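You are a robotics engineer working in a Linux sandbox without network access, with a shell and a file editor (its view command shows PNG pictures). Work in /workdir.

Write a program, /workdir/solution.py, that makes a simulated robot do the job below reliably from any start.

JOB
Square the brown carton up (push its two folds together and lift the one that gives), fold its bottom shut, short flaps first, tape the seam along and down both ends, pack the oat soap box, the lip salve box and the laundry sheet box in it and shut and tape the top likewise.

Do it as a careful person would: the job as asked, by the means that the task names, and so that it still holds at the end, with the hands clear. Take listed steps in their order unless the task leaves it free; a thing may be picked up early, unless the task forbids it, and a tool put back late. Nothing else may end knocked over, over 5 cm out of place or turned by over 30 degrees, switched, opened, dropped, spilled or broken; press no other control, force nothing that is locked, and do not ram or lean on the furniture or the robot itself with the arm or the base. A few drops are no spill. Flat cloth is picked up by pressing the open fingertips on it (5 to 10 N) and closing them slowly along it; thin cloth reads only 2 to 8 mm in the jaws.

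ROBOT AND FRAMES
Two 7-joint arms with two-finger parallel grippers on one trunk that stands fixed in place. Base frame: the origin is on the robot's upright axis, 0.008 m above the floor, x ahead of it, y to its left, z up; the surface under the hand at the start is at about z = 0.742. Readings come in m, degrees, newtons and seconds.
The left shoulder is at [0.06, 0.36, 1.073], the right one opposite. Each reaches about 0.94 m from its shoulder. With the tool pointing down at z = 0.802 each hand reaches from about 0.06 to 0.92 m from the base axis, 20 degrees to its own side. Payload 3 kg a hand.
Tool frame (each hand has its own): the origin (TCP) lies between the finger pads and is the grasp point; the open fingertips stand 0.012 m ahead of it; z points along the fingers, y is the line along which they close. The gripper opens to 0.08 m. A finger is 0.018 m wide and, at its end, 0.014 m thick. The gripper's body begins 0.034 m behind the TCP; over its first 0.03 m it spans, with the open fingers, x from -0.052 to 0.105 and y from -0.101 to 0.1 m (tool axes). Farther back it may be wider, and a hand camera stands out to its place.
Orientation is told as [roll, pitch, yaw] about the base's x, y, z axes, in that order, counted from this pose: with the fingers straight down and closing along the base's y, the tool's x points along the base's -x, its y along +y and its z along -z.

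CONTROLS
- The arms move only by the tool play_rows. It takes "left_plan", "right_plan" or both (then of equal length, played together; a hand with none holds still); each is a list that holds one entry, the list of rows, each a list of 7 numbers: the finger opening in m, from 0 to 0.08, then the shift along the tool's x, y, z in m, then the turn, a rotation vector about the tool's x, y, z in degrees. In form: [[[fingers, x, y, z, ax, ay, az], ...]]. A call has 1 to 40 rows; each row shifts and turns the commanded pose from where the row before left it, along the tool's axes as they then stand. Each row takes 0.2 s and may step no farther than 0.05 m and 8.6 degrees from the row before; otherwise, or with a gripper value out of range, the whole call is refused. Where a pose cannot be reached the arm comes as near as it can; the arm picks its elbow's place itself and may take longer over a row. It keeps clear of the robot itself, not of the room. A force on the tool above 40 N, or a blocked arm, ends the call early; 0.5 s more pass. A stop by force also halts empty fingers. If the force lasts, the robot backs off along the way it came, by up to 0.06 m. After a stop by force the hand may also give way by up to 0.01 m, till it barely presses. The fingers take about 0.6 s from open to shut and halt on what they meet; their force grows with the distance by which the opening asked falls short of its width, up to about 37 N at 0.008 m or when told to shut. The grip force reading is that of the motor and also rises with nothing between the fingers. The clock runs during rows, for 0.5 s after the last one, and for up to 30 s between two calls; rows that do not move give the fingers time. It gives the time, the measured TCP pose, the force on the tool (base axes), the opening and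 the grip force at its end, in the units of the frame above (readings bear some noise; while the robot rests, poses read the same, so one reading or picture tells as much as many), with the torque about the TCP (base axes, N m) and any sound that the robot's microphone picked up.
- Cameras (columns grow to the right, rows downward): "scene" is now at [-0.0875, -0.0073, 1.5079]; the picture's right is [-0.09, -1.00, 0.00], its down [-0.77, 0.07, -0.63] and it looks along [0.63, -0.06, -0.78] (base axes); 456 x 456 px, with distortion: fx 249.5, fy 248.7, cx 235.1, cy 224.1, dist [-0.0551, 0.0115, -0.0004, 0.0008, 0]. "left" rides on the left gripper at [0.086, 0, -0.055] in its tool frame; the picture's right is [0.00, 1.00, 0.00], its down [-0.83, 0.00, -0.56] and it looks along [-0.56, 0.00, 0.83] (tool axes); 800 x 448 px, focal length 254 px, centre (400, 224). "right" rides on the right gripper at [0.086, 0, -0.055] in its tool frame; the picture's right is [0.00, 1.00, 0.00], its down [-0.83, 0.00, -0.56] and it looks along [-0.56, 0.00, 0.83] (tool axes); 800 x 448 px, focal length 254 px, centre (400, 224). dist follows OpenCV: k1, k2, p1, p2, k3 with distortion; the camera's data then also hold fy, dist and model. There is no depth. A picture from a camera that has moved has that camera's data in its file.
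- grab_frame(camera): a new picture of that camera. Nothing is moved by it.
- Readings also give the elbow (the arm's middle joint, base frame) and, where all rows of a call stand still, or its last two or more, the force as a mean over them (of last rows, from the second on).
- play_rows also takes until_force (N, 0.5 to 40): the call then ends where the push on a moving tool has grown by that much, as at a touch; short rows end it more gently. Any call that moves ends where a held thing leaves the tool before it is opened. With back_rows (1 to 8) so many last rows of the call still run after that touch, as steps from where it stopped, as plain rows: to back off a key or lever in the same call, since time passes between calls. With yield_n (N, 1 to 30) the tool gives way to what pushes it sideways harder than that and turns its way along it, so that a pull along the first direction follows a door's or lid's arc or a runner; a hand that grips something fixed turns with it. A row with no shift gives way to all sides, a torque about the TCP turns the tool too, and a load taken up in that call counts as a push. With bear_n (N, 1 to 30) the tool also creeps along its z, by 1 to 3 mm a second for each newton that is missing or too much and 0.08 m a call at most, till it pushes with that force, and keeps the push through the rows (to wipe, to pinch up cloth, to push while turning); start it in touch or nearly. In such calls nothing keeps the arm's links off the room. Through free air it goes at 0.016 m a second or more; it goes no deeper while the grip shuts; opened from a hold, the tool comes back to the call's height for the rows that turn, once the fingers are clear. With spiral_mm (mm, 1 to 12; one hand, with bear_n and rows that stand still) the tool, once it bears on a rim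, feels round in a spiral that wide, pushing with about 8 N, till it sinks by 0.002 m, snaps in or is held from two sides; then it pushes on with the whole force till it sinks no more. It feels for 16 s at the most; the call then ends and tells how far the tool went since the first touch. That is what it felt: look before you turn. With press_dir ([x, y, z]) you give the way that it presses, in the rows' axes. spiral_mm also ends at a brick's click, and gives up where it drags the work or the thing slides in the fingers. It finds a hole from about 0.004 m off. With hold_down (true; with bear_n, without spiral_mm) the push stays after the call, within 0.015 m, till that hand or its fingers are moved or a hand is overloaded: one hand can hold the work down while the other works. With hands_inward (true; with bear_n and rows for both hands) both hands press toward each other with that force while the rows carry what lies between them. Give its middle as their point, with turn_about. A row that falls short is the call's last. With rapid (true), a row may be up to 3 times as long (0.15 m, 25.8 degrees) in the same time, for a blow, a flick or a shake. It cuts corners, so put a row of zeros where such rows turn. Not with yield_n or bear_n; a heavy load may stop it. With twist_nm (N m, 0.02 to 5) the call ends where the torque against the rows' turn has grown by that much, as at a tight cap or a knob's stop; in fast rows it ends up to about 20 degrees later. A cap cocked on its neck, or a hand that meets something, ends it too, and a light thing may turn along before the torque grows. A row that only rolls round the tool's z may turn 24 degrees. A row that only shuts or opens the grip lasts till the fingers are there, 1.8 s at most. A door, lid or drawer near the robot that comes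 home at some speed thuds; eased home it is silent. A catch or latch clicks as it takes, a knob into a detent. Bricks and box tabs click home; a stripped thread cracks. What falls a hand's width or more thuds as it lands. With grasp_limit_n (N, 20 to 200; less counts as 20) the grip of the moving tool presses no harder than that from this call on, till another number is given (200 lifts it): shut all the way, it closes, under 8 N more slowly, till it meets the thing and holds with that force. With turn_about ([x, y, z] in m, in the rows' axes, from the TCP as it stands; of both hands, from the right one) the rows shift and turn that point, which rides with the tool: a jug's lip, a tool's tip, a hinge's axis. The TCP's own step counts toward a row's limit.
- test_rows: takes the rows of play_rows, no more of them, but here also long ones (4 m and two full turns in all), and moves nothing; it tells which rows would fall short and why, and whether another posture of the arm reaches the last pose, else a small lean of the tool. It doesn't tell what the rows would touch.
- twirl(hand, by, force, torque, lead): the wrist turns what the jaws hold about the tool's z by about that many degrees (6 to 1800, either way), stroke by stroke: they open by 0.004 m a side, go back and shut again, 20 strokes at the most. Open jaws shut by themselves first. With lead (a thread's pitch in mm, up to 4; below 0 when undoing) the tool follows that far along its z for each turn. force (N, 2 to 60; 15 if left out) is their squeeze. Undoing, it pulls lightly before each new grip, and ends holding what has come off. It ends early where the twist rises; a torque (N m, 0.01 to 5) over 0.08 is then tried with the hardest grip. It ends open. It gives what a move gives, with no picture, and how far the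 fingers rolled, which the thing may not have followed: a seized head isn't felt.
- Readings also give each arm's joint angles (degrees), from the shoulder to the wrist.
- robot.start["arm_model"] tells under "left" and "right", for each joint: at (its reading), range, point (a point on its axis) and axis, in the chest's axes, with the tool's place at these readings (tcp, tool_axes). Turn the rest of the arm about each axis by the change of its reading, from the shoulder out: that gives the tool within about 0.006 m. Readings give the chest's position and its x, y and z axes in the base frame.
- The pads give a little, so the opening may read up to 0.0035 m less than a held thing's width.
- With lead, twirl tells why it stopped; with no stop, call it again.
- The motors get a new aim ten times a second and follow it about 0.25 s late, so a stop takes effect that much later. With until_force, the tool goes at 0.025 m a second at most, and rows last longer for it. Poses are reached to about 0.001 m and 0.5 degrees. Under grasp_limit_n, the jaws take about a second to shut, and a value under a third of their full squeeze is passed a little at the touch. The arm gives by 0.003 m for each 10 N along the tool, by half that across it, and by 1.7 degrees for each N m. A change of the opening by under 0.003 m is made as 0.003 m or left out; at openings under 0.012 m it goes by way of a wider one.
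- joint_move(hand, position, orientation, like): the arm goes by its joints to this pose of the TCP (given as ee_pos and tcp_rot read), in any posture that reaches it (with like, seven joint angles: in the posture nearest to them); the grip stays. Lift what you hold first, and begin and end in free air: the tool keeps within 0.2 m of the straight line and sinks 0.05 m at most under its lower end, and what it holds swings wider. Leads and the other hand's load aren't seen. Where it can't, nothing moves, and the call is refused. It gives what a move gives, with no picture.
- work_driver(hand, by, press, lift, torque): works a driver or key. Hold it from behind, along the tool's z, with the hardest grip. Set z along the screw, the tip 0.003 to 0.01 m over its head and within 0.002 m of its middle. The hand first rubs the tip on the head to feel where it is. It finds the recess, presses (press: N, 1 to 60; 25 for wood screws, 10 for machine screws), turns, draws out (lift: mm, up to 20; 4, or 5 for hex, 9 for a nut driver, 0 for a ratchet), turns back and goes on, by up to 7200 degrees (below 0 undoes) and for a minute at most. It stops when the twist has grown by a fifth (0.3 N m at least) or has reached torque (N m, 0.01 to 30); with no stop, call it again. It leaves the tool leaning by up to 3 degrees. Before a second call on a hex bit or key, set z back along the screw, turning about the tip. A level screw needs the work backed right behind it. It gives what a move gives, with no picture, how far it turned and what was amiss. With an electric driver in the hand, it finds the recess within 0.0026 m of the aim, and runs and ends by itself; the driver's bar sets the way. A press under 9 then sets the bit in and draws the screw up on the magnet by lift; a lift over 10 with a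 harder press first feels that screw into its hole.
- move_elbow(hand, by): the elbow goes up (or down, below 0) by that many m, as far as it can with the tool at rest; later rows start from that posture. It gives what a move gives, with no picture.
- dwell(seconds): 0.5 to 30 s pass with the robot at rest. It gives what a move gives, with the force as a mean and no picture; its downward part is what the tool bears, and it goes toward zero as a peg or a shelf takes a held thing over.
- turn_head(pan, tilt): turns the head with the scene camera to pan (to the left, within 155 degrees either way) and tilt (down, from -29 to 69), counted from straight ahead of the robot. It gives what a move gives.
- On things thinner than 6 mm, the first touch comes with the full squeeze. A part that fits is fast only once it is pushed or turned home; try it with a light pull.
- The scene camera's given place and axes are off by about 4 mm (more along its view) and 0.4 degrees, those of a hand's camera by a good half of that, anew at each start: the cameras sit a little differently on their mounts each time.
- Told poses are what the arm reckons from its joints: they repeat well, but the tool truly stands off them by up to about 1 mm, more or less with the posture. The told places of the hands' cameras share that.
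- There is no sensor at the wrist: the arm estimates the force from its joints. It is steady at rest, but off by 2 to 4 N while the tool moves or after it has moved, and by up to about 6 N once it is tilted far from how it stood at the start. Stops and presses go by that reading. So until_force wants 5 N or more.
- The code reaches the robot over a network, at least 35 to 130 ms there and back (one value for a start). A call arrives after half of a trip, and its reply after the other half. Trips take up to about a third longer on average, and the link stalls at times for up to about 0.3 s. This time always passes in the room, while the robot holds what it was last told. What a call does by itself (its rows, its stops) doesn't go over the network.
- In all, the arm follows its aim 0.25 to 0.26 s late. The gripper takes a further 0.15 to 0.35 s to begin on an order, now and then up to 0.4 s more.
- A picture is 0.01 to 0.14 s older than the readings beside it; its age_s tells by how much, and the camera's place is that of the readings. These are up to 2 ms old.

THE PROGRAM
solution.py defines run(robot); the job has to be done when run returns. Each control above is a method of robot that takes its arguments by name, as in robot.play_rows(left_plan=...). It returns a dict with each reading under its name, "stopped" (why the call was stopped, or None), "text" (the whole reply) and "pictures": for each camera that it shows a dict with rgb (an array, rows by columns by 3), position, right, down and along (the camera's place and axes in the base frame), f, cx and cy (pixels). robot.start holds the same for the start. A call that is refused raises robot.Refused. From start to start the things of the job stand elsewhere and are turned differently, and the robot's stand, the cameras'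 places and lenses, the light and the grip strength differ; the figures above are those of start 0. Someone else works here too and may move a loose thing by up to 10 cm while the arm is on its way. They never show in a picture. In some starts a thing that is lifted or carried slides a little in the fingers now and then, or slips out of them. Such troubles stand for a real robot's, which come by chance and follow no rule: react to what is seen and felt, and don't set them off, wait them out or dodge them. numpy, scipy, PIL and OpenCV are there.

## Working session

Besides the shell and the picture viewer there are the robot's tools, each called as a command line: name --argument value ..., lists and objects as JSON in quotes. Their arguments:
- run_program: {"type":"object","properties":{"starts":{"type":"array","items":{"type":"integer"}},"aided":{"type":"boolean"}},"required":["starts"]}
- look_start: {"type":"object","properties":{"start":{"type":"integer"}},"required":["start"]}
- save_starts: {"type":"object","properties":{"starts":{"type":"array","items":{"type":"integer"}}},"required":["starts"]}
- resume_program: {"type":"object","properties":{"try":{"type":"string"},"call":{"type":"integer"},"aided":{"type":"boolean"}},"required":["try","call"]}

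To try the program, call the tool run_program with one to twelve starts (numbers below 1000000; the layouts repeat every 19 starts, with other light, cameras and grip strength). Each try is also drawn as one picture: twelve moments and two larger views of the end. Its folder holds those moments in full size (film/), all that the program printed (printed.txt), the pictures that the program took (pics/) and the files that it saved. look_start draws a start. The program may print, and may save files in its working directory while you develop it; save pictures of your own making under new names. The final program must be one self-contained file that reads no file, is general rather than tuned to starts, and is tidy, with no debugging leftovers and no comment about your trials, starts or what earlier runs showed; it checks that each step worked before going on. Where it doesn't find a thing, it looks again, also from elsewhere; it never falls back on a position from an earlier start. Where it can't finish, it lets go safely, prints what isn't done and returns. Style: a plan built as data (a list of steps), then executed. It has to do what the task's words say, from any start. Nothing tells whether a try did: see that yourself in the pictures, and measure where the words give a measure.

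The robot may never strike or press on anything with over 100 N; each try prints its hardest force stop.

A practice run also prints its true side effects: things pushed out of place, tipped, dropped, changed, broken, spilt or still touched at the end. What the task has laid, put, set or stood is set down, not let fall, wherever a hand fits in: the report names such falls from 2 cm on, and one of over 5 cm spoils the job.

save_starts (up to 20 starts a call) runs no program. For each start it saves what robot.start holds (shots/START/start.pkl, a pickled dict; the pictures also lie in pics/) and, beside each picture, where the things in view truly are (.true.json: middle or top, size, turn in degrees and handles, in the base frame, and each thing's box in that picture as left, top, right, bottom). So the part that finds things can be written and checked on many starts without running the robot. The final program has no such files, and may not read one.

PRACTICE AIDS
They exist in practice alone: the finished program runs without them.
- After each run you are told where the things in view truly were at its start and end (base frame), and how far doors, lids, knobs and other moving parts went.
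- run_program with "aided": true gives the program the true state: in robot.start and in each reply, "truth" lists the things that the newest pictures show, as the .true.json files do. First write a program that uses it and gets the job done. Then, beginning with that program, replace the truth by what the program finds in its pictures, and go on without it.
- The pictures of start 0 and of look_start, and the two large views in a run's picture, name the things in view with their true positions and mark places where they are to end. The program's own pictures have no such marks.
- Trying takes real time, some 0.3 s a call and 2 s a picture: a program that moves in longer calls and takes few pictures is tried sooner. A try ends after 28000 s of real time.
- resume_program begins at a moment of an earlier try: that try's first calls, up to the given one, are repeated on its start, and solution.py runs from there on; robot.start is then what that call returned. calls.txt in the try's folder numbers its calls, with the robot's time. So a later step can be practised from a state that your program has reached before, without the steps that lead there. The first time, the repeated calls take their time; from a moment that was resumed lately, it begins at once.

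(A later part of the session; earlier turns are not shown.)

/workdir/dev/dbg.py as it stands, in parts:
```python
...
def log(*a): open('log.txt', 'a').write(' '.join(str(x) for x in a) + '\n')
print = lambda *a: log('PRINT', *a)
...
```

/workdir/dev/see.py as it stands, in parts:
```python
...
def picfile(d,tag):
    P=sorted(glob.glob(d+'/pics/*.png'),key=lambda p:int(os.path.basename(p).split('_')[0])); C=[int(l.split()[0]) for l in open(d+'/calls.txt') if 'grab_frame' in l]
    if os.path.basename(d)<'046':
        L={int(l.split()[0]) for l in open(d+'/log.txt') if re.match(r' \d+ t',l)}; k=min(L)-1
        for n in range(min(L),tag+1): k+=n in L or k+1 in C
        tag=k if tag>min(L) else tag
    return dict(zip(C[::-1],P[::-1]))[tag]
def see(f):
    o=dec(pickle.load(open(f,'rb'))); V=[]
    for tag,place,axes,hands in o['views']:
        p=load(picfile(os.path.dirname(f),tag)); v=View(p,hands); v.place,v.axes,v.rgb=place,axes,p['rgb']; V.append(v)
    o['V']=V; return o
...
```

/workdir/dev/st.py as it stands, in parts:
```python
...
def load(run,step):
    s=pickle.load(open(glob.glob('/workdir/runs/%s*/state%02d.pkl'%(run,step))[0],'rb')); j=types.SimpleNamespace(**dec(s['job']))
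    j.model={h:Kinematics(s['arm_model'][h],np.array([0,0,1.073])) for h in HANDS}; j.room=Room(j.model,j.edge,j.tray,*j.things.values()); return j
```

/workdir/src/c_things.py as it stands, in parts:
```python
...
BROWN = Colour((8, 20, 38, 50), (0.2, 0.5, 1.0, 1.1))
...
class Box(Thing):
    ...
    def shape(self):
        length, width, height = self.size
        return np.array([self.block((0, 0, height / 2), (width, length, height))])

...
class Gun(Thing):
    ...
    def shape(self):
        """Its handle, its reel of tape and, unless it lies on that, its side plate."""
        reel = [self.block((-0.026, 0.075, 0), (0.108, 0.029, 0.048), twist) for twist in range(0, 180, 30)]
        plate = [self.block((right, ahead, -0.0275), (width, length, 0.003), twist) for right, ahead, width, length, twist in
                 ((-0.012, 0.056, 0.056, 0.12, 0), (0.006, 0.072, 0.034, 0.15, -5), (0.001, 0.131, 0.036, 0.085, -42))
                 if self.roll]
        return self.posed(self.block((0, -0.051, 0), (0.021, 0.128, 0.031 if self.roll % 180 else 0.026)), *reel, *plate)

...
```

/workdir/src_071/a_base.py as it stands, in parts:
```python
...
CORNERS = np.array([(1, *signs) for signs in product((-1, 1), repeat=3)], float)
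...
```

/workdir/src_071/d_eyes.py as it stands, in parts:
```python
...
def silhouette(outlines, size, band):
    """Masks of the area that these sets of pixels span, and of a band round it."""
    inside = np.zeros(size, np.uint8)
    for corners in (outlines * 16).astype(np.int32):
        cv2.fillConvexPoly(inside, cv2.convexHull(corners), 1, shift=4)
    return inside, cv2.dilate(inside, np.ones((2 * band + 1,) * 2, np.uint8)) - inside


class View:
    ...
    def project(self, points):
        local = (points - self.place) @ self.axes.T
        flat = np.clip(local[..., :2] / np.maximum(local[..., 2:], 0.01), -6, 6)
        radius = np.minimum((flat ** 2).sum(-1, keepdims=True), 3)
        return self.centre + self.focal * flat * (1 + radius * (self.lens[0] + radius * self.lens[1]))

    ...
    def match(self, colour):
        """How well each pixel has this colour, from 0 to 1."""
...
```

```bash
cd /workdir; cat src/b_arms.py
```

```text
# ---------------------------------------------------------------- arms

HANDS = ("left", "right")
SHOULDER = {"left": np.array([0.06, 0.36, 1.073]), "right": np.array([0.06, -0.36, 1.073])}
OTHER = {"left": "right", "right": "left"}
ARM_THICKNESS = 0.115


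def from_shoulder(hand, place):
    """The level vector from a shoulder to a place."""
    return (place - SHOULDER[hand]) * [1, 1, 0]


def raised(hand, pose, height):
    """The pose lifted to this height, and drawn in where the arm would get too long for that."""
    wrist = norm(from_shoulder(hand, pose.backed(0.21).place))
    rise = max(0.0, height - pose.place[2])
    return pose.moved(rise * UP - unit(from_shoulder(hand, pose.place)) * np.clip(wrist - 0.72, 0, rise / 3))


def hand_shape(pose):
    """Fingertips, finger links, palm, motor, the wrist's grip, wrist and, last, the camera."""
    side = pose.opening / 2
    parts = [((0, sign * (side + 0.007), -0.002), (0.009, 0.007, 0.014)) for sign in (-1, 1)]
    parts += [((0, sign * (side + 0.017), -0.026), (0.011, 0.015, 0.012)) for sign in (-1, 1)]
    parts += [((0, 0, -0.07), (0.028, 0.102, 0.036)), ((-0.04, 0, -0.065), (0.012, 0.03, 0.018)),
              ((-0.055, 0, -0.13), (0.033, 0.03, 0.02)), ((0, 0, -0.2), (0.046, 0.046, 0.094)),
              ((0.087, 0, -0.075), (0.018, 0.024, 0.025))]
    return np.array([[pose.place + pose.axes @ middle, *(pose.axes * half).T] for middle, half in parts])


class Kinematics:
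    """Model of one arm, to tell beforehand how far a path stays from the joints' ends."""

    def __init__(self, model, chest):
        self.zero = np.radians(model["at"])
        self.low, self.high = np.radians(model["range"]).T
        self.points = np.array(model["point"]) + chest
        self.axes = unit(np.array(model["axis"], float))
        self.tcp = np.array(model["tcp"]) + chest
        self.tool = Rotation.from_matrix(np.array(model["tool_axes"]).T).as_matrix()
        self.cross = np.array([np.cross(np.eye(3), axis) for axis in self.axes])

    def forward(self, joints):
        """Tool place and axes, joint points and joint axes for a batch of postures."""
        spin, shift = np.tile(np.eye(3), (len(joints), 1, 1)), np.zeros((len(joints), 3))
        points, axes = [], []
        for i, cross in enumerate(self.cross):
            points.append(spin @ self.points[i] + shift)
            axes.append(spin @ self.axes[i])
            angle = (joints[:, i] - self.zero[i])[:, None, None]
            spin = spin @ (np.eye(3) + np.sin(angle) * cross + (1 - np.cos(angle)) * (cross @ cross))
            shift = points[-1] - spin @ self.points[i]
        return spin @ self.tcp + shift, spin @ self.tool, np.stack(points, 1), np.stack(axes, 1)

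    def solve(self, pose, joints, rounds):
        """Brings a batch of postures to the pose; gives them and their margins (below 0: falls short)."""
        middle, half = (self.low + self.high) / 2, (self.high - self.low) / 2
        for remaining in range(rounds, -1, -1):
            place, tool, points, axes = self.forward(joints)
            twist = Rotation.from_matrix(pose.axes @ tool.transpose(0, 2, 1)).as_rotvec()
            error = np.hstack([pose.place - place, 0.3 * twist])[..., None]
            if not remaining:
                break
            transposed = np.concatenate([np.cross(axes, place[:, None] - points), 0.3 * axes], 2)
            jacobian = transposed.transpose(0, 2, 1)
            ease = (-0.1 * (((joints - middle) / half) ** 5 + joints * np.eye(7)[2]) * (remaining > 3))[..., None]
            damped = jacobian @ transposed + 2e-4 * np.eye(6)
            step = (ease + transposed @ np.linalg.solve(damped, error - jacobian @ ease))[..., 0]
            step /= np.maximum(1, np.abs(step).max(1, keepdims=True) / 0.4)
            joints = np.clip(joints + step, self.low, self.high)
        miss = norm(error[..., 0])
        margin = np.degrees(np.minimum(joints - self.low, self.high - joints).min(1))
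        bend = np.degrees(joints[:, 3])  # the elbow is to be neither straight nor folded, and above the work
        margin = np.min([margin, (bend - 30) * 0.6, 168 - bend, (points[:, 3, 2] - 1.0) * 300], 0)
        return joints, np.where(miss < 0.002, margin, -1000 * miss)

    def follow(self, path, joints=None):
        """The postures along a path and its least margin, from the given posture or else with the elbow up."""
        if joints is None:
            swing = azimuth(path[0].backed(0.2).place - self.points[0]) * self.axes[0, 2]
            seeds = [(swing, 20, 0, 110, roll, 60, spin) for roll in (0, -120, 120) for spin in (-150, -45, 60)]
            joints, least = self.solve(path[0], np.radians(seeds), 30)
        else:
            joints, least = np.radians([joints]), np.full(1, np.inf)
        postures = [joints]
        for start, goal in zip(path, path[1:]):
            for pose in subdivide(start, goal, steps_between(start, goal, 0.05, 12)):
                joints, margin = self.solve(pose, joints, 7)
                least = np.minimum(least, margin)
            postures.append(joints)
        return np.array(postures)[:, np.argmax(least)], least.max()

    def margin(self, path, joints=None):
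        return self.follow(path, joints)[1]

    def balls(self, postures):
        """For each posture, the middles of balls that fill the elbow and forearm, and of those that fill the hand."""
        place, tool, points, axes = self.forward(postures)
        back = axes[:, 4] * np.sign(self.axes[4] @ (self.points[3] - self.points[4]))
        inward = -axes[:, 5] * np.sign(self.axes[5, 1] * self.points[0, 1])
        arm = [points[:, 3] + aside * axes[:, 3] for aside in (-0.055, 0.055)]
        arm += [points[:, 5] + along * back + aside * inward for along, aside in ((0, 0), (0, 0.06), (0.1, 0.06), (0.2, 0.02), (0.3, 0))]
        hand = [place + tool @ point for point in ((0, -0.05, -0.07), (0, 0.05, -0.07), (0.05, 0, -0.07), (0, 0, -0.16), (0, 0, -0.25))]
        return np.stack(arm, 1), np.stack(hand, 1)


def arm_gap(models, postures):
    """Least room between either arm and the other arm or its hand, the two going through their postures in step."""
    (left_arm, left_hand), (right_arm, right_hand) = (models[hand].balls(postures[hand]) for hand in HANDS)
    pairs = (left_arm, right_arm), (left_arm, right_hand), (left_hand, right_arm)
    return min(norm(left[:, :, None] - right[:, None]).min() for left, right in pairs) - ARM_THICKNESS


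class Arms:
    """Moves the hands through poses given in the base frame."""

    def __init__(self, robot):
        self.robot = robot
        self.reading = robot.start
        chest = np.array(robot.start["chest position"])
        self.model = {hand: Kinematics(robot.start["arm_model"][hand], chest) for hand in HANDS}
        self.aim = {hand: self.pose(hand) for hand in HANDS}

    def pose(self, hand):
        axes = Rotation.from_euler("xyz", self.reading[hand + "_tcp_rot"], degrees=True).as_matrix()
        return Pose(np.array(self.reading[hand + "_ee_pos"]), axes @ FINGERS_DOWN, self.opening(hand))

    def opening(self, hand):
        return float(np.clip(self.reading[hand + "_width"], 0, 0.08))

    def holds(self, hand, width):
        """Whether the shut fingers rest on something of this width."""
        return self.aim[hand].opening == 0 and max(0.0008, width - 0.005) < self.opening(hand) < width + 0.004

    def joints(self, hand):
        return self.reading[hand + "_joint angles"]

    def force(self, hand):
        return np.array(self.reading[hand + "_wrist_force"])

    def heard(self, sound):
        return any(line.startswith("heard") and sound in line for line in self.reading["text"].splitlines())

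    def wait(self, seconds):
        self.reading = self.robot.dwell(seconds=seconds)

    def rows(self, hand, poses):
        rows = []
        for pose in poses:
            last, self.aim[hand] = self.aim[hand], pose
            shift = last.axes.T @ (pose.place - last.place)
            rows.append([float(pose.opening), *shift.tolist(), *turn_between(last.axes, pose.axes).tolist()])
        return rows

    def move(self, paths, step=0.04, angle=8.0, **options):
        """Moves hands in step through their poses; tells whether a touch that was asked for ended it."""
        paths = {hand: path if isinstance(path, list) else [path] for hand, path in paths.items()}
        tracks = {hand: [self.aim[hand]] for hand in paths}
        for i in range(max(map(len, paths.values()))):
            goals = {hand: path[min(i, len(path) - 1)] for hand, path in paths.items()}
            count = max(steps_between(tracks[hand][-1], goals[hand], step, angle) for hand in paths)
            for hand in paths:
                tracks[hand] += subdivide(tracks[hand][-1], goals[hand], count)
        for first in range(1, max(map(len, tracks.values())), 40):
            plans = {hand + "_plan": [self.rows(hand, tracks[hand][first:first + 40])] for hand in paths}
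            self.reading = self.robot.play_rows(**plans, **options)
            text, stopped = self.reading["text"], self.reading["stopped"]
            short = [hand for hand in paths if hand + " hand out of reach" in text]
            for hand in paths if stopped else short:
                self.aim[hand] = self.pose(hand).opened(self.aim[hand].opening)
            if stopped and "as was asked" in stopped:
                return True
            if stopped or short:
                raise Trouble(stopped or f"the {short[0]} hand could not reach its pose")
        return False

    def shift(self, shifts, **options):
        return self.move({hand: self.aim[hand].moved(shift) for hand, shift in shifts.items()}, **options)

    def grip(self, hand, opening, **options):
        self.move({hand: self.aim[hand].opened(opening)}, **options)
        return self.opening(hand)

    def route(self, hand, goal, height):
        """Way to a pose: up to `height`, across with the wrist turned the way that it can go, and down."""
        start = self.aim[hand]
        first, last = raised(hand, start, height), raised(hand, goal, height)
        (tilt, yaw), (end_tilt, end_yaw) = tilt_and_yaw(start.axes), tilt_and_yaw(goal.axes)
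        short_way = wrap(end_yaw - yaw)
        routes = [[first, *(Pose(first.place + (last.place - first.place) * share,
                                 turn(tilt + (end_tilt - tilt) * share, 1) @ turn(UP, yaw + spin * share) @ FINGERS_DOWN,
                                 goal.opening) for share in np.linspace(0, 1, 7)[1:]), goal]
                  for spin in (short_way, short_way - np.copysign(360, short_way))]
        return max(routes, key=lambda path: self.model[hand].margin([start, *path], self.joints(hand)))

    def carry(self, hand, goal, height):
        self.move({hand: self.route(hand, goal, height)})

    def swing(self, hand, goal, posture):
        """Goes by the joints, which, unlike rows, leaves the elbow no room to drift."""
        angles = Rotation.from_matrix(goal.axes @ FINGERS_DOWN).as_euler("xyz", degrees=True)
        try:
            self.reading = self.robot.joint_move(hand=hand, position=goal.place.tolist(), orientation=angles.tolist(),
                                                 like=np.degrees(posture).tolist())
        except self.robot.Refused:
            return self.carry(hand, goal, 0)
        stopped = self.reading["stopped"]
        self.aim[hand] = (self.pose(hand) if stopped else goal).opened(self.aim[hand].opening)
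        if stopped:
            raise Trouble(stopped)

    def travel(self, goals, height):
        """Takes empty hands up to `height`, across, first the one that makes way for the other, and down."""
        goals = {hand: goal for hand, goal in goals.items() if steps_between(self.aim[hand], goal, 0.001, 0.5) > 1}
        if any(self.aim[hand].place[2] < height for hand in goals):
            self.move({hand: raised(hand, self.aim[hand], height) for hand in goals})
        above = {hand: raised(hand, goal, height) for hand, goal in goals.items()}
        now = {hand: np.radians([self.joints(hand)]) for hand in HANDS}
        ways = {hand: np.linspace(now[hand][0], self.model[hand].follow([goals[hand], above[hand]])[0][-1], 5)[1:]
                for hand in goals}
        for hand in sorted(goals, key=lambda hand: -arm_gap(self.model, {**now, hand: ways[hand]})):
            self.swing(hand, above[hand], ways[hand][-1])
        if any(goal.place[2] < height or goal.opening != self.aim[hand].opening for hand, goal in goals.items()):
            self.move(goals)
```

```bash
cd /workdir; export OMP_NUM_THREADS=1; cat > dev/e59.py <<'E'
import sys
sys.argv[0]='x'
exec(open('/workdir/dev/see.py').read())
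rows=[]
seen=set()
for d in sorted(glob.glob('/workdir/runs/0[5-7]*'))[::-1]:
    st=d.split('start')[-1]
    if st in seen: continue
    F=sorted(glob.glob(d+'/see*_carton*.pkl'))
    if len(F)<20: continue
    seen.add(st)
    done=set()
    for f in F[::4]:
        try: o=see(f)
        except Exception as e: continue
        c=o['true']
        if not c: continue
        for v,(tag,*_) in zip(o['V'],o['views']):
            if tag in done: continue
            done.add(tag)
            pf=picfile(d,tag); cam=pf.split('_')[-1][:-4]
            if cam=='scene': continue
            try: m,_=silhouette(v.project(CORNERS@c.shape()),v.clear.shape,2)
            except Exception: continue
            m=cv2.erode(m,np.ones((7,7),np.uint8))&v.clear>0
            if m.sum()<1500: continue
            rgb=v.rgb.astype(float)
            top=np.median(rgb[1:10,100:700].reshape(-1,3),0)
            rows.append((int(st),cam,tag,*np.median(v.hsv[m],0),*top,*np.median(rgb[m],0),v.match(BROWN)[m].mean()))
pickle.dump(rows,open('/workdir/dev/cast.pkl','wb'))
print(len(rows),len(seen))
E
cd dev && time timeout 550 python3 e59.py
```

```text
1017 33
real	0m33.091s
user	0m30.835s
sys	0m1.272s
```

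```bash
cd /workdir; export OMP_NUM_THREADS=1; cat > dev/e60.py <<'E'
import pickle,numpy as np,cv2
R=pickle.load(open('/workdir/dev/cast.pkl','rb'))
keys=sorted({r[:2] for r in R})
def hsv(c): return cv2.cvtColor((np.array(c)[None]/255).astype(np.float32),cv2.COLOR_RGB2HSV)[0]
T=[];C=[]
for k in keys:
    A=np.array([r[3:] for r in R if r[:2]==k])
    t=np.log(A[:,3:6]); c=np.log(A[:,6:9])
    tt=np.c_[t[:,0]-t[:,1],t[:,2]-t[:,1]]; cc=np.c_[c[:,0]-c[:,1],c[:,2]-c[:,1]]
    T.append(np.median(tt,0)); C.append(np.median(cc,0))
    print(k,len(A),'hue %.0f±%.1f sat %.2f match %.2f/%.2f'%(np.median(A[:,0]),A[:,0].std(),np.median(A[:,1]),np.median(A[:,9]),A[:,9].min()),'top',T[-1].round(2),tt.std(0).round(2),'card',C[-1].round(2))
T,C=np.array(T),np.array(C)
print(np.corrcoef(T.T,C.T).round(2), C.std(0),(C-T).std(0),T.mean(0),C.mean(0))
E
python3 dev/e60.py
```

```text
(50, 'left') 23 hue 35±1.3 sat 0.49 match 0.90/0.62 top [-0.01 -0.13] [0.05 0.07] card [ 0.24 -0.44]
(50, 'right') 23 hue 26±1.0 sat 0.55 match 0.93/0.76 top [ 0.11 -0.12] [0.15 0.07] card [ 0.37 -0.44]
(51, 'left') 16 hue 33±1.3 sat 0.47 match 0.79/0.63 top [ 0.08 -0.14] [0.12 0.13] card [ 0.23 -0.39]
(51, 'right') 16 hue 32±1.2 sat 0.48 match 0.80/0.61 top [ 0.01 -0.12] [0.14 0.14] card [ 0.25 -0.39]
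(52, 'left') 17 hue 29±0.8 sat 0.52 match 0.97/0.83 top [ 0.06 -0.19] [0.1  0.08] card [ 0.31 -0.43]
(52, 'right') 17 hue 36±1.0 sat 0.59 match 0.93/0.74 top [ 0.   -0.24] [0.18 0.09] card [ 0.25 -0.62]
(53, 'left') 16 hue 31±1.1 sat 0.45 match 0.81/0.63 top [ 0.04 -0.1 ] [0.1  0.09] card [ 0.25 -0.35]
(53, 'right') 16 hue 27±1.0 sat 0.40 match 0.66/0.49 top [-0.03 -0.03] [0.09 0.05] card [ 0.25 -0.26]
(54, 'left') 13 hue 31±0.8 sat 0.63 match 0.96/0.87 top [ 0.08 -0.28] [0.09 0.13] card [ 0.36 -0.62]
(54, 'right') 14 hue 33±0.7 sat 0.51 match 0.95/0.74 top [-0.01 -0.16] [0.11 0.14] card [ 0.27 -0.45]
(56, 'left') 14 hue 28±0.7 sat 0.54 match 0.96/0.87 top [ 0.16 -0.24] [0.11 0.16] card [ 0.35 -0.47]
(56, 'right') 14 hue 35±1.6 sat 0.51 match 0.92/0.74 top [-0.04 -0.3 ] [0.12 0.15] card [ 0.24 -0.49]
(57, 'left') 15 hue 33±0.7 sat 0.52 match 0.93/0.78 top [-0.06 -0.11] [0.15 0.14] card [ 0.25 -0.46]
(57, 'right') 15 hue 38±0.8 sat 0.48 match 0.83/0.72 top [-0.12 -0.14] [0.19 0.09] card [ 0.2  -0.47]
(58, 'left') 17 hue 21±1.7 sat 0.46 match 0.80/0.65 top [0.04 0.01] [0.12 0.1 ] card [ 0.35 -0.25]
(58, 'right') 17 hue 31±1.0 sat 0.42 match 0.71/0.62 top [-0.04 -0.11] [0.13 0.12] card [ 0.23 -0.32]
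(59, 'left') 14 hue 32±0.7 sat 0.44 match 0.77/0.64 top [-0.01 -0.09] [0.09 0.13] card [ 0.23 -0.35]
(59, 'right') 14 hue 33±0.9 sat 0.44 match 0.75/0.63 top [-0.03 -0.12] [0.12 0.1 ] card [ 0.22 -0.35]
(60, 'left') 14 hue 36±0.8 sat 0.51 match 0.95/0.80 top [-0.07 -0.25] [0.11 0.07] card [ 0.23 -0.48]
(60, 'right') 14 hue 28±0.7 sat 0.51 match 0.93/0.81 top [-0.02 -0.2 ] [0.18 0.09] card [ 0.32 -0.39]
(61, 'left') 15 hue 22±1.2 sat 0.48 match 0.90/0.75 top [ 0.08 -0.11] [0.11 0.04] card [ 0.37 -0.29]
(61, 'right') 15 hue 30±1.0 sat 0.51 match 0.93/0.79 top [ 0.   -0.15] [0.11 0.05] card [ 0.28 -0.42]
(62, 'left') 15 hue 27±1.0 sat 0.50 match 0.95/0.87 top [ 0.04 -0.16] [0.11 0.07] card [ 0.32 -0.37]
(62, 'right') 15 hue 31±0.8 sat 0.57 match 0.96/0.80 top [ 0.01 -0.21] [0.17 0.08] card [ 0.31 -0.52]
(63, 'left') 13 hue 27±1.7 sat 0.41 match 0.71/0.62 top [-0.04 -0.07] [0.11 0.08] card [ 0.26 -0.28]
(63, 'right') 13 hue 30±0.8 sat 0.53 match 0.96/0.82 top [ 0.02 -0.19] [0.13 0.11] card [ 0.3  -0.46]
(64, 'left') 33 hue 35±1.8 sat 0.52 match 0.85/0.56 top [ 0.04 -0.18] [0.07 0.09] card [ 0.27 -0.47]
(64, 'right') 33 hue 36±1.1 sat 0.49 match 0.82/0.21 top [-0.03 -0.15] [0.13 0.11] card [ 0.21 -0.49]
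(65, 'left') 12 hue 32±0.9 sat 0.55 match 0.95/0.87 top [-0.03 -0.15] [0.14 0.19] card [ 0.29 -0.51]
(65, 'right') 12 hue 37±0.7 sat 0.57 match 0.92/0.84 top [-0.02 -0.22] [0.12 0.19] card [ 0.24 -0.6 ]
(104, 'left') 15 hue 28±0.5 sat 0.51 match 0.97/0.82 top [ 0.09 -0.29] [0.11 0.18] card [ 0.31 -0.4 ]
(104, 'right') 15 hue 34±0.4 sat 0.48 match 0.72/0.63 top [-0.09 -0.13] [0.12 0.11] card [ 0.23 -0.43]
(105, 'left') 12 hue 31±1.2 sat 0.44 match 0.79/0.61 top [-0.   -0.12] [0.07 0.07] card [ 0.25 -0.34]
(105, 'right') 12 hue 31±0.7 sat 0.49 match 0.90/0.79 top [ 0.01 -0.14] [0.07 0.14] card [ 0.27 -0.42]
(106, 'left') 15 hue 27±1.4 sat 0.49 match 0.83/0.71 top [ 0.01 -0.13] [0.08 0.08] card [ 0.32 -0.36]
(106, 'right') 15 hue 25±0.9 sat 0.50 match 0.93/0.82 top [ 0.09 -0.19] [0.13 0.08] card [ 0.34 -0.35]
(107, 'left') 15 hue 33±1.1 sat 0.55 match 0.96/0.85 top [-0.04 -0.15] [0.09 0.08] card [ 0.29 -0.51]
(107, 'right') 15 hue 26±1.2 sat 0.50 match 0.89/0.72 top [ 0.04 -0.14] [0.1 0.2] card [ 0.33 -0.36]
(108, 'left') 17 hue 37±0.6 sat 0.49 match 0.87/0.69 top [ 0.02 -0.08] [0.11 0.12] card [ 0.22 -0.47]
(108, 'right') 17 hue 30±0.8 sat 0.56 match 0.93/0.79 top [ 0.05 -0.06] [0.13 0.1 ] card [ 0.33 -0.48]
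(111, 'left') 14 hue 38±1.3 sat 0.48 match 0.76/0.58 top [-0.01 -0.1 ] [0.13 0.16] card [ 0.19 -0.45]
(111, 'right') 14 hue 29±1.0 sat 0.57 match 0.91/0.69 top [ 0.07 -0.14] [0.18 0.1 ] card [ 0.34 -0.47]
(112, 'left') 14 hue 36±1.0 sat 0.51 match 0.95/0.84 top [ 0.03 -0.16] [0.08 0.04] card [ 0.23 -0.54]
(112, 'right') 14 hue 28±1.0 sat 0.54 match 0.96/0.89 top [ 0.11 -0.12] [0.07 0.02] card [ 0.33 -0.43]
(120, 'left') 13 hue 25±1.2 sat 0.58 match 0.99/0.92 top [ 0.11 -0.15] [0.11 0.08] card [ 0.41 -0.46]
(120, 'right') 13 hue 37±0.8 sat 0.52 match 0.92/0.74 top [-0.05 -0.19] [0.14 0.01] card [ 0.23 -0.5 ]
(127, 'left') 17 hue 30±0.6 sat 0.50 match 0.94/0.88 top [ 0.18 -0.16] [0.11 0.18] card [ 0.29 -0.4 ]
(127, 'right') 17 hue 25±0.7 sat 0.53 match 0.95/0.71 top [ 0.04 -0.1 ] [0.14 0.04] card [ 0.37 -0.38]
(129, 'left') 14 hue 34±0.9 sat 0.54 match 0.95/0.86 top [ 0.09 -0.21] [0.13 0.15] card [ 0.28 -0.53]
(129, 'right') 14 hue 36±0.4 sat 0.58 match 0.97/0.85 top [-0.05 -0.28] [0.13 0.13] card [ 0.26 -0.6 ]
(130, 'left') 14 hue 33±1.3 sat 0.48 match 0.77/0.61 top [ 0.05 -0.14] [0.12 0.09] card [ 0.24 -0.43]
(130, 'right') 14 hue 33±0.8 sat 0.52 match 0.95/0.71 top [-0.02 -0.22] [0.19 0.08] card [ 0.27 -0.45]
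(132, 'left') 14 hue 25±1.1 sat 0.54 match 0.94/0.84 top [ 0.14 -0.08] [0.18 0.12] card [ 0.38 -0.41]
(132, 'right') 14 hue 35±1.4 sat 0.56 match 0.94/0.84 top [-0.02 -0.2 ] [0.19 0.11] card [ 0.27 -0.54]
(133, 'left') 15 hue 23±1.6 sat 0.58 match 0.99/0.97 top [ 0.08 -0.07] [0.15 0.09] card [ 0.41 -0.44]
(133, 'right') 15 hue 49±0.7 sat 0.39 match 0.12/0.04 top [-0.19 -0.14] [0.08 0.03] card [ 0.08 -0.42]
(134, 'left') 14 hue 30±1.1 sat 0.46 match 0.82/0.72 top [-0.05 -0.16] [0.14 0.09] card [ 0.27 -0.35]
(134, 'right') 14 hue 31±1.0 sat 0.53 match 0.97/0.76 top [ 0.01 -0.26] [0.16 0.06] card [ 0.27 -0.46]
(135, 'left') 15 hue 41±1.0 sat 0.53 match 0.70/0.54 top [-0.1  -0.14] [0.17 0.09] card [ 0.19 -0.58]
(135, 'right') 15 hue 30±0.8 sat 0.55 match 0.99/0.86 top [ 0.   -0.19] [0.17 0.09] card [ 0.33 -0.48]
(136, 'left') 14 hue 31±0.8 sat 0.55 match 0.96/0.90 top [ 0.03 -0.17] [0.12 0.1 ] card [ 0.31 -0.49]
(136, 'right') 14 hue 36±0.7 sat 0.54 match 0.92/0.64 top [-0.07 -0.18] [0.19 0.09] card [ 0.24 -0.53]
(137, 'left') 14 hue 30±1.0 sat 0.58 match 0.92/0.65 top [ 0.04 -0.07] [0.1  0.14] card [ 0.34 -0.51]
(137, 'right') 14 hue 33±0.7 sat 0.54 match 0.95/0.79 top [ 0.  -0.2] [0.1  0.11] card [ 0.27 -0.51]
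(138, 'left') 15 hue 32±0.7 sat 0.57 match 0.97/0.85 top [-0.01 -0.26] [0.16 0.17] card [ 0.31 -0.54]
(138, 'right') 15 hue 31±0.7 sat 0.56 match 0.97/0.89 top [-0.04 -0.18] [0.17 0.1 ] card [ 0.3 -0.5]
[[1.   0.05 0.74 0.13]
 [0.05 1.   0.04 0.6 ]
 [0.74 0.04 1.   0.08]
 [0.13 0.6  0.08 1.  ]] [0.05800357 0.08230544] [0.04537582 0.06741639] [ 0.01163156 -0.15712105] [ 0.28061534 -0.44473649]
```

```bash
cd /workdir; sed -n 125,330p src/f_steps.py; grep -n '"scene"\|lens' src/*.py
```

```text
    # -- finding the things

    def seek(self, name, find, target, hands=HANDS):
        """Tries the last pictures first."""
        return find([self.views[hand] for hand in hands]) or self.look(name, find, target, hands)

    def find_work(self):
        self.rest()
        self.views = dict(zip(HANDS, self.eyes.views(*HANDS)))
        flat = Carton(SWEET_SPOT, 0.0, "lying", FLAT)
        carton = self.carton = self.seek("carton", lambda views: find_carton(views, flat, 0.45, 0.02), SWEET_SPOT)
        self.table = carton.foot[2]

    def find_neighbours(self):
        carton = self.carton
        self.edge = self.seek("table's edge", lambda views: find_table_edge(views, carton), carton.point(ahead=-0.15))
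        gun = Gun(carton.point(0.42), carton.heading)
        self.things[GUN] = self.seek(GUN, lambda views: find_gun(views, gun, 0.5), gun.foot, ("right",))
        for name, (size, _) in BOXES.items():
            box = Box(carton.foot + [0, 0.33, TRAY_FLOOR], 0.0, size, name)
            self.things[name] = self.seek(name, lambda views: find_box(views, box, 0.35), box.foot, ("left",))
        feet = np.array([self.things[name].foot for name in BOXES])
        self.tray = Box(feet.mean(0) - TRAY_FLOOR * UP, azimuth(feet[-1] - feet[0]), TRAY_SIZE)

    def feel_table(self):
        """Takes the table's height from a touch on the flat carton."""
        arms, carton = self.arms, self.carton
        self.approach_carton({"right": drag_pose(carton, -0.1)})
        arms.move({"right": drag_pose(carton, -0.018)}, step=0.02)
        for _ in range(3):
            touched = arms.move({"right": drag_pose(carton, 0.012)}, step=0.0015, until_force=8)
            height = arms.pose("right").place[2] - 0.012 - FLAT_TOP
            if touched and abs(height - self.table) < 0.008:
                self.table, self.carton = height, replace(carton, foot=np.append(carton.foot[:2], height))
                return
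        raise Trouble("the table is not felt where it was seen")

    # -- opening the carton

    def make_room(self):
        arms = self.arms
        for _ in range(3):
            way = plan_drag(self.room(), self.carton)
            if not way:
                break
            if norm(arms.aim["right"].place - drag_pose(self.carton, 0).place) > 0.02:
                self.approach_carton({"right": drag_pose(self.carton, -0.03)})
            arms.move({"right": drag_pose(self.carton, 0.005)}, step=0.003)
            arms.move({"right": [drag_pose(place, 0.005) for place in way]}, step=0.008, angle=3)
            if self.look_at_carton(foot=way[-1].foot, heading=way[-1].heading).near(way[-1]):
                break

    def touch_table(self, hand):
        """Lowers the fingertips onto the table; tells how much higher than reckoned this arm finds it."""
        arms, start = self.arms, self.arms.aim[hand]
        if not arms.shift({hand: -0.02 * UP}, step=0.0015, until_force=6):
            raise Trouble("the table is not felt where it was seen")
        lowest = (CORNERS @ hand_shape(arms.pose(hand)))[..., 2].min()
        arms.move({hand: start})
        return (lowest - self.table) * UP

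    def open_up(self):
        """Pushes the two folds together and lifts the right one; the carton springs half way back."""
        arms = self.arms
        if self.carton.corner < 10:
            self.make_room()
            self.look_at_carton()
        carton = self.carton
        if carton.corner > 15:
            return
        beside = fold_poses(carton, carton.corner, -0.01)
        self.approach_carton({hand: beside[hand].moved(0.07 * UP) for hand in HANDS})
        arms.move({hand: beside[hand].moved(0.005 * UP) for hand in HANDS}, step=0.01)
        errors = {hand: self.touch_table(hand) for hand in HANDS}

        def path(corners, presses):
            return together([{hand: pose.moved(errors[hand]) for hand, pose in fold_poses(carton, corner, np.interp(corner, *presses)).items()}
                             for corner in corners])

        self.forms = [replace(carton, corner=25)]
        arms.move(path([carton.corner], ([0], [-0.01])), step=0.002)
        arms.move(path(sweep(carton.corner, 70, 2), ([6, 20, 35], [0.01, 0.005, 0.003])), step=0.004)
        arms.wait(3)
        arms.move({"right": path(sweep(67, 16, 3), ([16, 36], [-0.012, 0]))["right"]})
        if self.look_at_carton().corner < 15:
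            raise Trouble("the fold has slipped off the fingers")

    def square_up(self):
        """Held well past square, the creases give, so that it springs back no farther than square."""
        arms, carton = self.arms, self.carton

        def cradle(corner):
            return cradle_pose(carton, corner, np.interp(corner, [68, 82, 105, 130], [-0.003, 0.008, 0.008, 0.001]))

        first = min(carton.corner, 75)
        beside = {"left": stop_pose(carton, first, -0.012), "right": cradle_pose(carton, first, -0.005).moved(0.015 * carton.right)}
        self.approach_carton({hand: beside[hand].moved(0.06 * UP) for hand in HANDS})
        self.forms = [replace(carton, corner=corner) for corner in (45, 65, 88)]
        arms.move(beside, step=0.008)
        arms.move(together([{"left": stop_pose(carton, corner, 0.001), "right": cradle(corner)} for corner in sweep(first, 88, 2)]), step=0.006)
        left = arms.aim["left"]
        arms.move({"left": [left.moved(0.02 * UP - 0.03 * carton.right), left.moved(0.2 * UP - 0.15 * carton.right)]}, step=0.02)
        arms.move({"right": [cradle(corner) for corner in sweep(90, 134, 2)]})
        arms.wait(10)
        arms.move({"right": [cradle_pose(carton, corner, np.interp(corner, [90, 120], [-0.004, 0])) for corner in sweep(131, 80, 3)]})
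        if abs(self.look_at_carton().corner - 90) > 12:
            raise Trouble("the carton does not stay square")

    def stand_up(self):
        arms, carton = self.arms, self.carton
        if carton.stance == "inverted":
            return
        spot = plan_spot(self.room(), carton)
        grip, *path = stand_up_path(carton, spot)
        self.approach_carton({"left": grip.backed(0.05).opened(0.05)})
        arms.move({"left": grip.opened(0.05)}, step=0.015)
        arms.grip("left", 0.0)
        if not arms.holds("left", CARD):
            raise Trouble("the flap is not between the fingers")
        self.carrying, self.put_back, self.forms = ("left",), self.set_down, [spot]
        arms.move({"left": path}, step=0.015)
        self.carrying = ()
        arms.grip("left", 0.04)
        if self.look_at_carton().stance != "inverted":
            raise Trouble("the carton has fallen back")

    def place_for(self, chore):
        """Slides the carton between the hands to where there is room and reach for what comes next."""
        arms = self.arms
        for _ in range(3):
            carton = self.carton
            slide = plan_slide(self.room(), carton, chore)
            if not slide:
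                break
            if min(carton.flaps[2:]) < -20:
                self.raise_long_flaps()
                continue
            way = slide_way(carton, slide, 4)
            self.approach_carton(slide_poses(carton, -0.022))
            arms.move(together([slide_poses(place, 0.001) for place in way]), step=0.006)
            arms.move(slide_poses(way[-1], -0.022), step=0.006)
            if self.look_at_carton(foot=way[-1].foot, heading=way[-1].heading).near(way[-1]):
                break

    def turn_over(self):
        """Either way up its outline is much the same: the tape tells which way up it stands."""
        arms, carton = self.arms, replace(self.carton, stance="inverted", flaps=SHUT)

        def bottom_up():
            return taped_share(self.views.values(), replace(self.carton, stance="inverted")) > 0.6

        if bottom_up():
            self.carton, first, last = carton, carton.lid - 0.078, 0.078
            self.approach_carton(roll_poses(carton, first, -0.02, 0))
            arms.move(roll_poses(carton, first, 0.007, 0), step=0.004)
            self.carrying, self.put_back = HANDS, self.set_down
            arms.move(together([roll_poses(carton, 0.18, 0.007, roll) for roll in sweep(0, 180, 6)]), step=0.01)
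            arms.move(roll_poses(carton, last + 0.012, 0.007, 180), step=0.01)
            arms.move(roll_poses(carton, last, 0.007, 180), step=0.004)
            self.carrying = ()
            arms.move(roll_poses(carton, last, -0.02, 180), step=0.004)
        self.look_at_carton(stance="upright", flaps=UNFOLDED)
        if bottom_up():
            raise Trouble("the carton has not turned with the hand")

    # -- the flaps

    def fold_short_flaps(self):
        """Bends them well past shut, so that they stay level by themselves: else the long ones jam on them."""
        arms, bends = self.arms, np.array([151.0, 151.0])
        if max(self.carton.flaps[2:]) > 3:
            self.bend_long_flaps(-35, -6)
        for _ in range(3):
            carton = self.carton
            first = np.interp(carton.flaps[:2], [-30, 0, 15, 90], [-30, 0, 0, 70])
            self.approach_carton(short_flap_poses(carton, first, 0.02))
            self.carton, *self.forms = (replace(carton, flaps=(rest, rest, *carton.flaps[2:]), corner=90) for rest in (5, 88))
            arms.move(together([short_flap_poses(carton, angles) for angles in np.linspace(first, bends, 21)]), step=0.008)
            arms.wait(15)
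            arms.move(together([short_flap_poses(carton, angles) for angles in np.linspace(bends, 70, 9)]), step=0.01)
            rest = np.array(self.look_at_carton().flaps[:2])
            if rest.min() > 82:
                return
            bends = np.clip(bends + (90 - rest) * 0.8, 130, 160)
        raise Trouble("the short flaps do not stay down")

    def bend_long_flaps(self, bend, rest):
        """Pushes them, inward or outward, to `bend`, from where they should spring back to `rest`; gives where they do."""
        arms, carton, face = self.arms, self.carton, np.sign(bend - rest)
        first = min(carton.flaps[2:]) - 25 if face > 0 else max(carton.flaps[2:]) + 10
        self.approach_carton(long_flap_poses(carton, first, face, 0.045))
        self.carton = replace(carton, flaps=(*carton.flaps[:2], rest, rest))
        arms.move(together([long_flap_poses(carton, angle, face) for angle in sweep(first, bend, 6)]), step=0.008)
        arms.wait(5)
        arms.move(together([long_flap_poses(carton, angle, face) for angle in sweep(bend, rest - 15 * face, 10)]), step=0.01)
        return self.look_at_carton().flaps[2:]

    def fold_long_flaps(self):
        if min(self.bend_long_flaps(98, 48)) < 30:
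            raise Trouble("the long flaps spring open")

    def raise_long_flaps(self):
        if min(self.bend_long_flaps(26, 6)) < -20:
            raise Trouble("the long flaps do not stay up")

    def spread_long_flaps(self):
src/d_eyes.py:39:        self.lens = picture.get("dist", np.zeros(5))
src/d_eyes.py:58:        return self.centre + self.focal * flat * (1 + radius * (self.lens[0] + radius * self.lens[1]))
```

```bash
cd /workdir; cp -r src src_077; cat ed.py; cat mk.py; ls dev | tr '\n' ' '
```

```text
def sub(f,a,b,n=1):
    f='/workdir/'+f; s=open(f).read(); assert s.count(a)>=1,('missing',a[:60]); assert n==0 or s.count(a)==n,('count',s.count(a),a[:60]); open(f,'w').write(s.replace(a,b))
def between(f,a,b,new):
    f='/workdir/'+f; s=open(f).read(); i=s.index(a); j=s.index(b,i+1) if b else len(s); open(f,'w').write(s[:i]+new+s[j:])
import sys,pickle,base64,glob
# mk.py mode [first last [run]]
mode=sys.argv[1]; first=int(sys.argv[2]) if len(sys.argv)>2 else 0; last=int(sys.argv[3]) if len(sys.argv)>3 else 99
R=lambda f:open('/workdir/'+f).read()
st='';call=0
if first:
    d=glob.glob('/workdir/runs/%s*'%sys.argv[4])[0]; b=open(d+'/state%02d.pkl'%first,'rb').read(); st=base64.b64encode(b).decode(); call=pickle.loads(b)['call']; print('resume',d.split('/')[-1],call)
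import os
call=int(os.environ.get('CALL',call))
head='\nRETRY,FIRST,LAST,CALL0,STATE=%s,%d,%d,%d,%r\n'%(os.environ.get('RETRY','0'),first,last,call,st)
if mode=='truth': s=R('src/a_base.py')+R('src/b_arms.py')+R('src/c_things.py')+R('dev/truth_eyes.py')+R('src/f_steps.py')+head+R('dev/dbg.py')+R('dev/run_truth.py')
else:
    s=''.join(open(f).read() for f in sorted(glob.glob('/workdir/src/*.py')))
    if mode=='dev': s+=head+R('dev/dbg.py')+(R(os.environ['X']) if 'X' in os.environ else '')+R('dev/run_dev.py')
open('/workdir/solution.py','w').write(s); compile(s,'solution.py','exec')
cal.py cast.pkl common.py crop.py db.pkl dbg.py draw.py e1.py e10.py e11.py e12.py e13.py e14.py e15.py e16.py e17.py e18.py e19.py e2.py e20.py e21.py e22.py e23.py e24.py e25.py e26.py e27.py e28.py e29.py e3.py e30.py e31.py e32.py e33.py e34.py e35.py e36.py e37.py e38.py e39.py e4.py e40.py e41.py e42.py e43.py e44.py e45.py e46.py e5.py e50.py e51.py e52.py e53.py e54.py e55.py e56.py e57.py e58.py e59.py e6.py e60.py e7.py e8.py e9.py gap.py hold.py kin.py lay.py lib0.py mock.py off.py off2.py old_steps.py places.txt reach.pkl run_dev.py run_truth.py see.py sf.py snap.py snapcrop.py st.py sup.py tab.py top.py tp.py tr.py truth_eyes.py tweak.py vis.py x1.py x2.py x3.py x4.py x5.py x6.py x7.py x8.py x9.py 
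```

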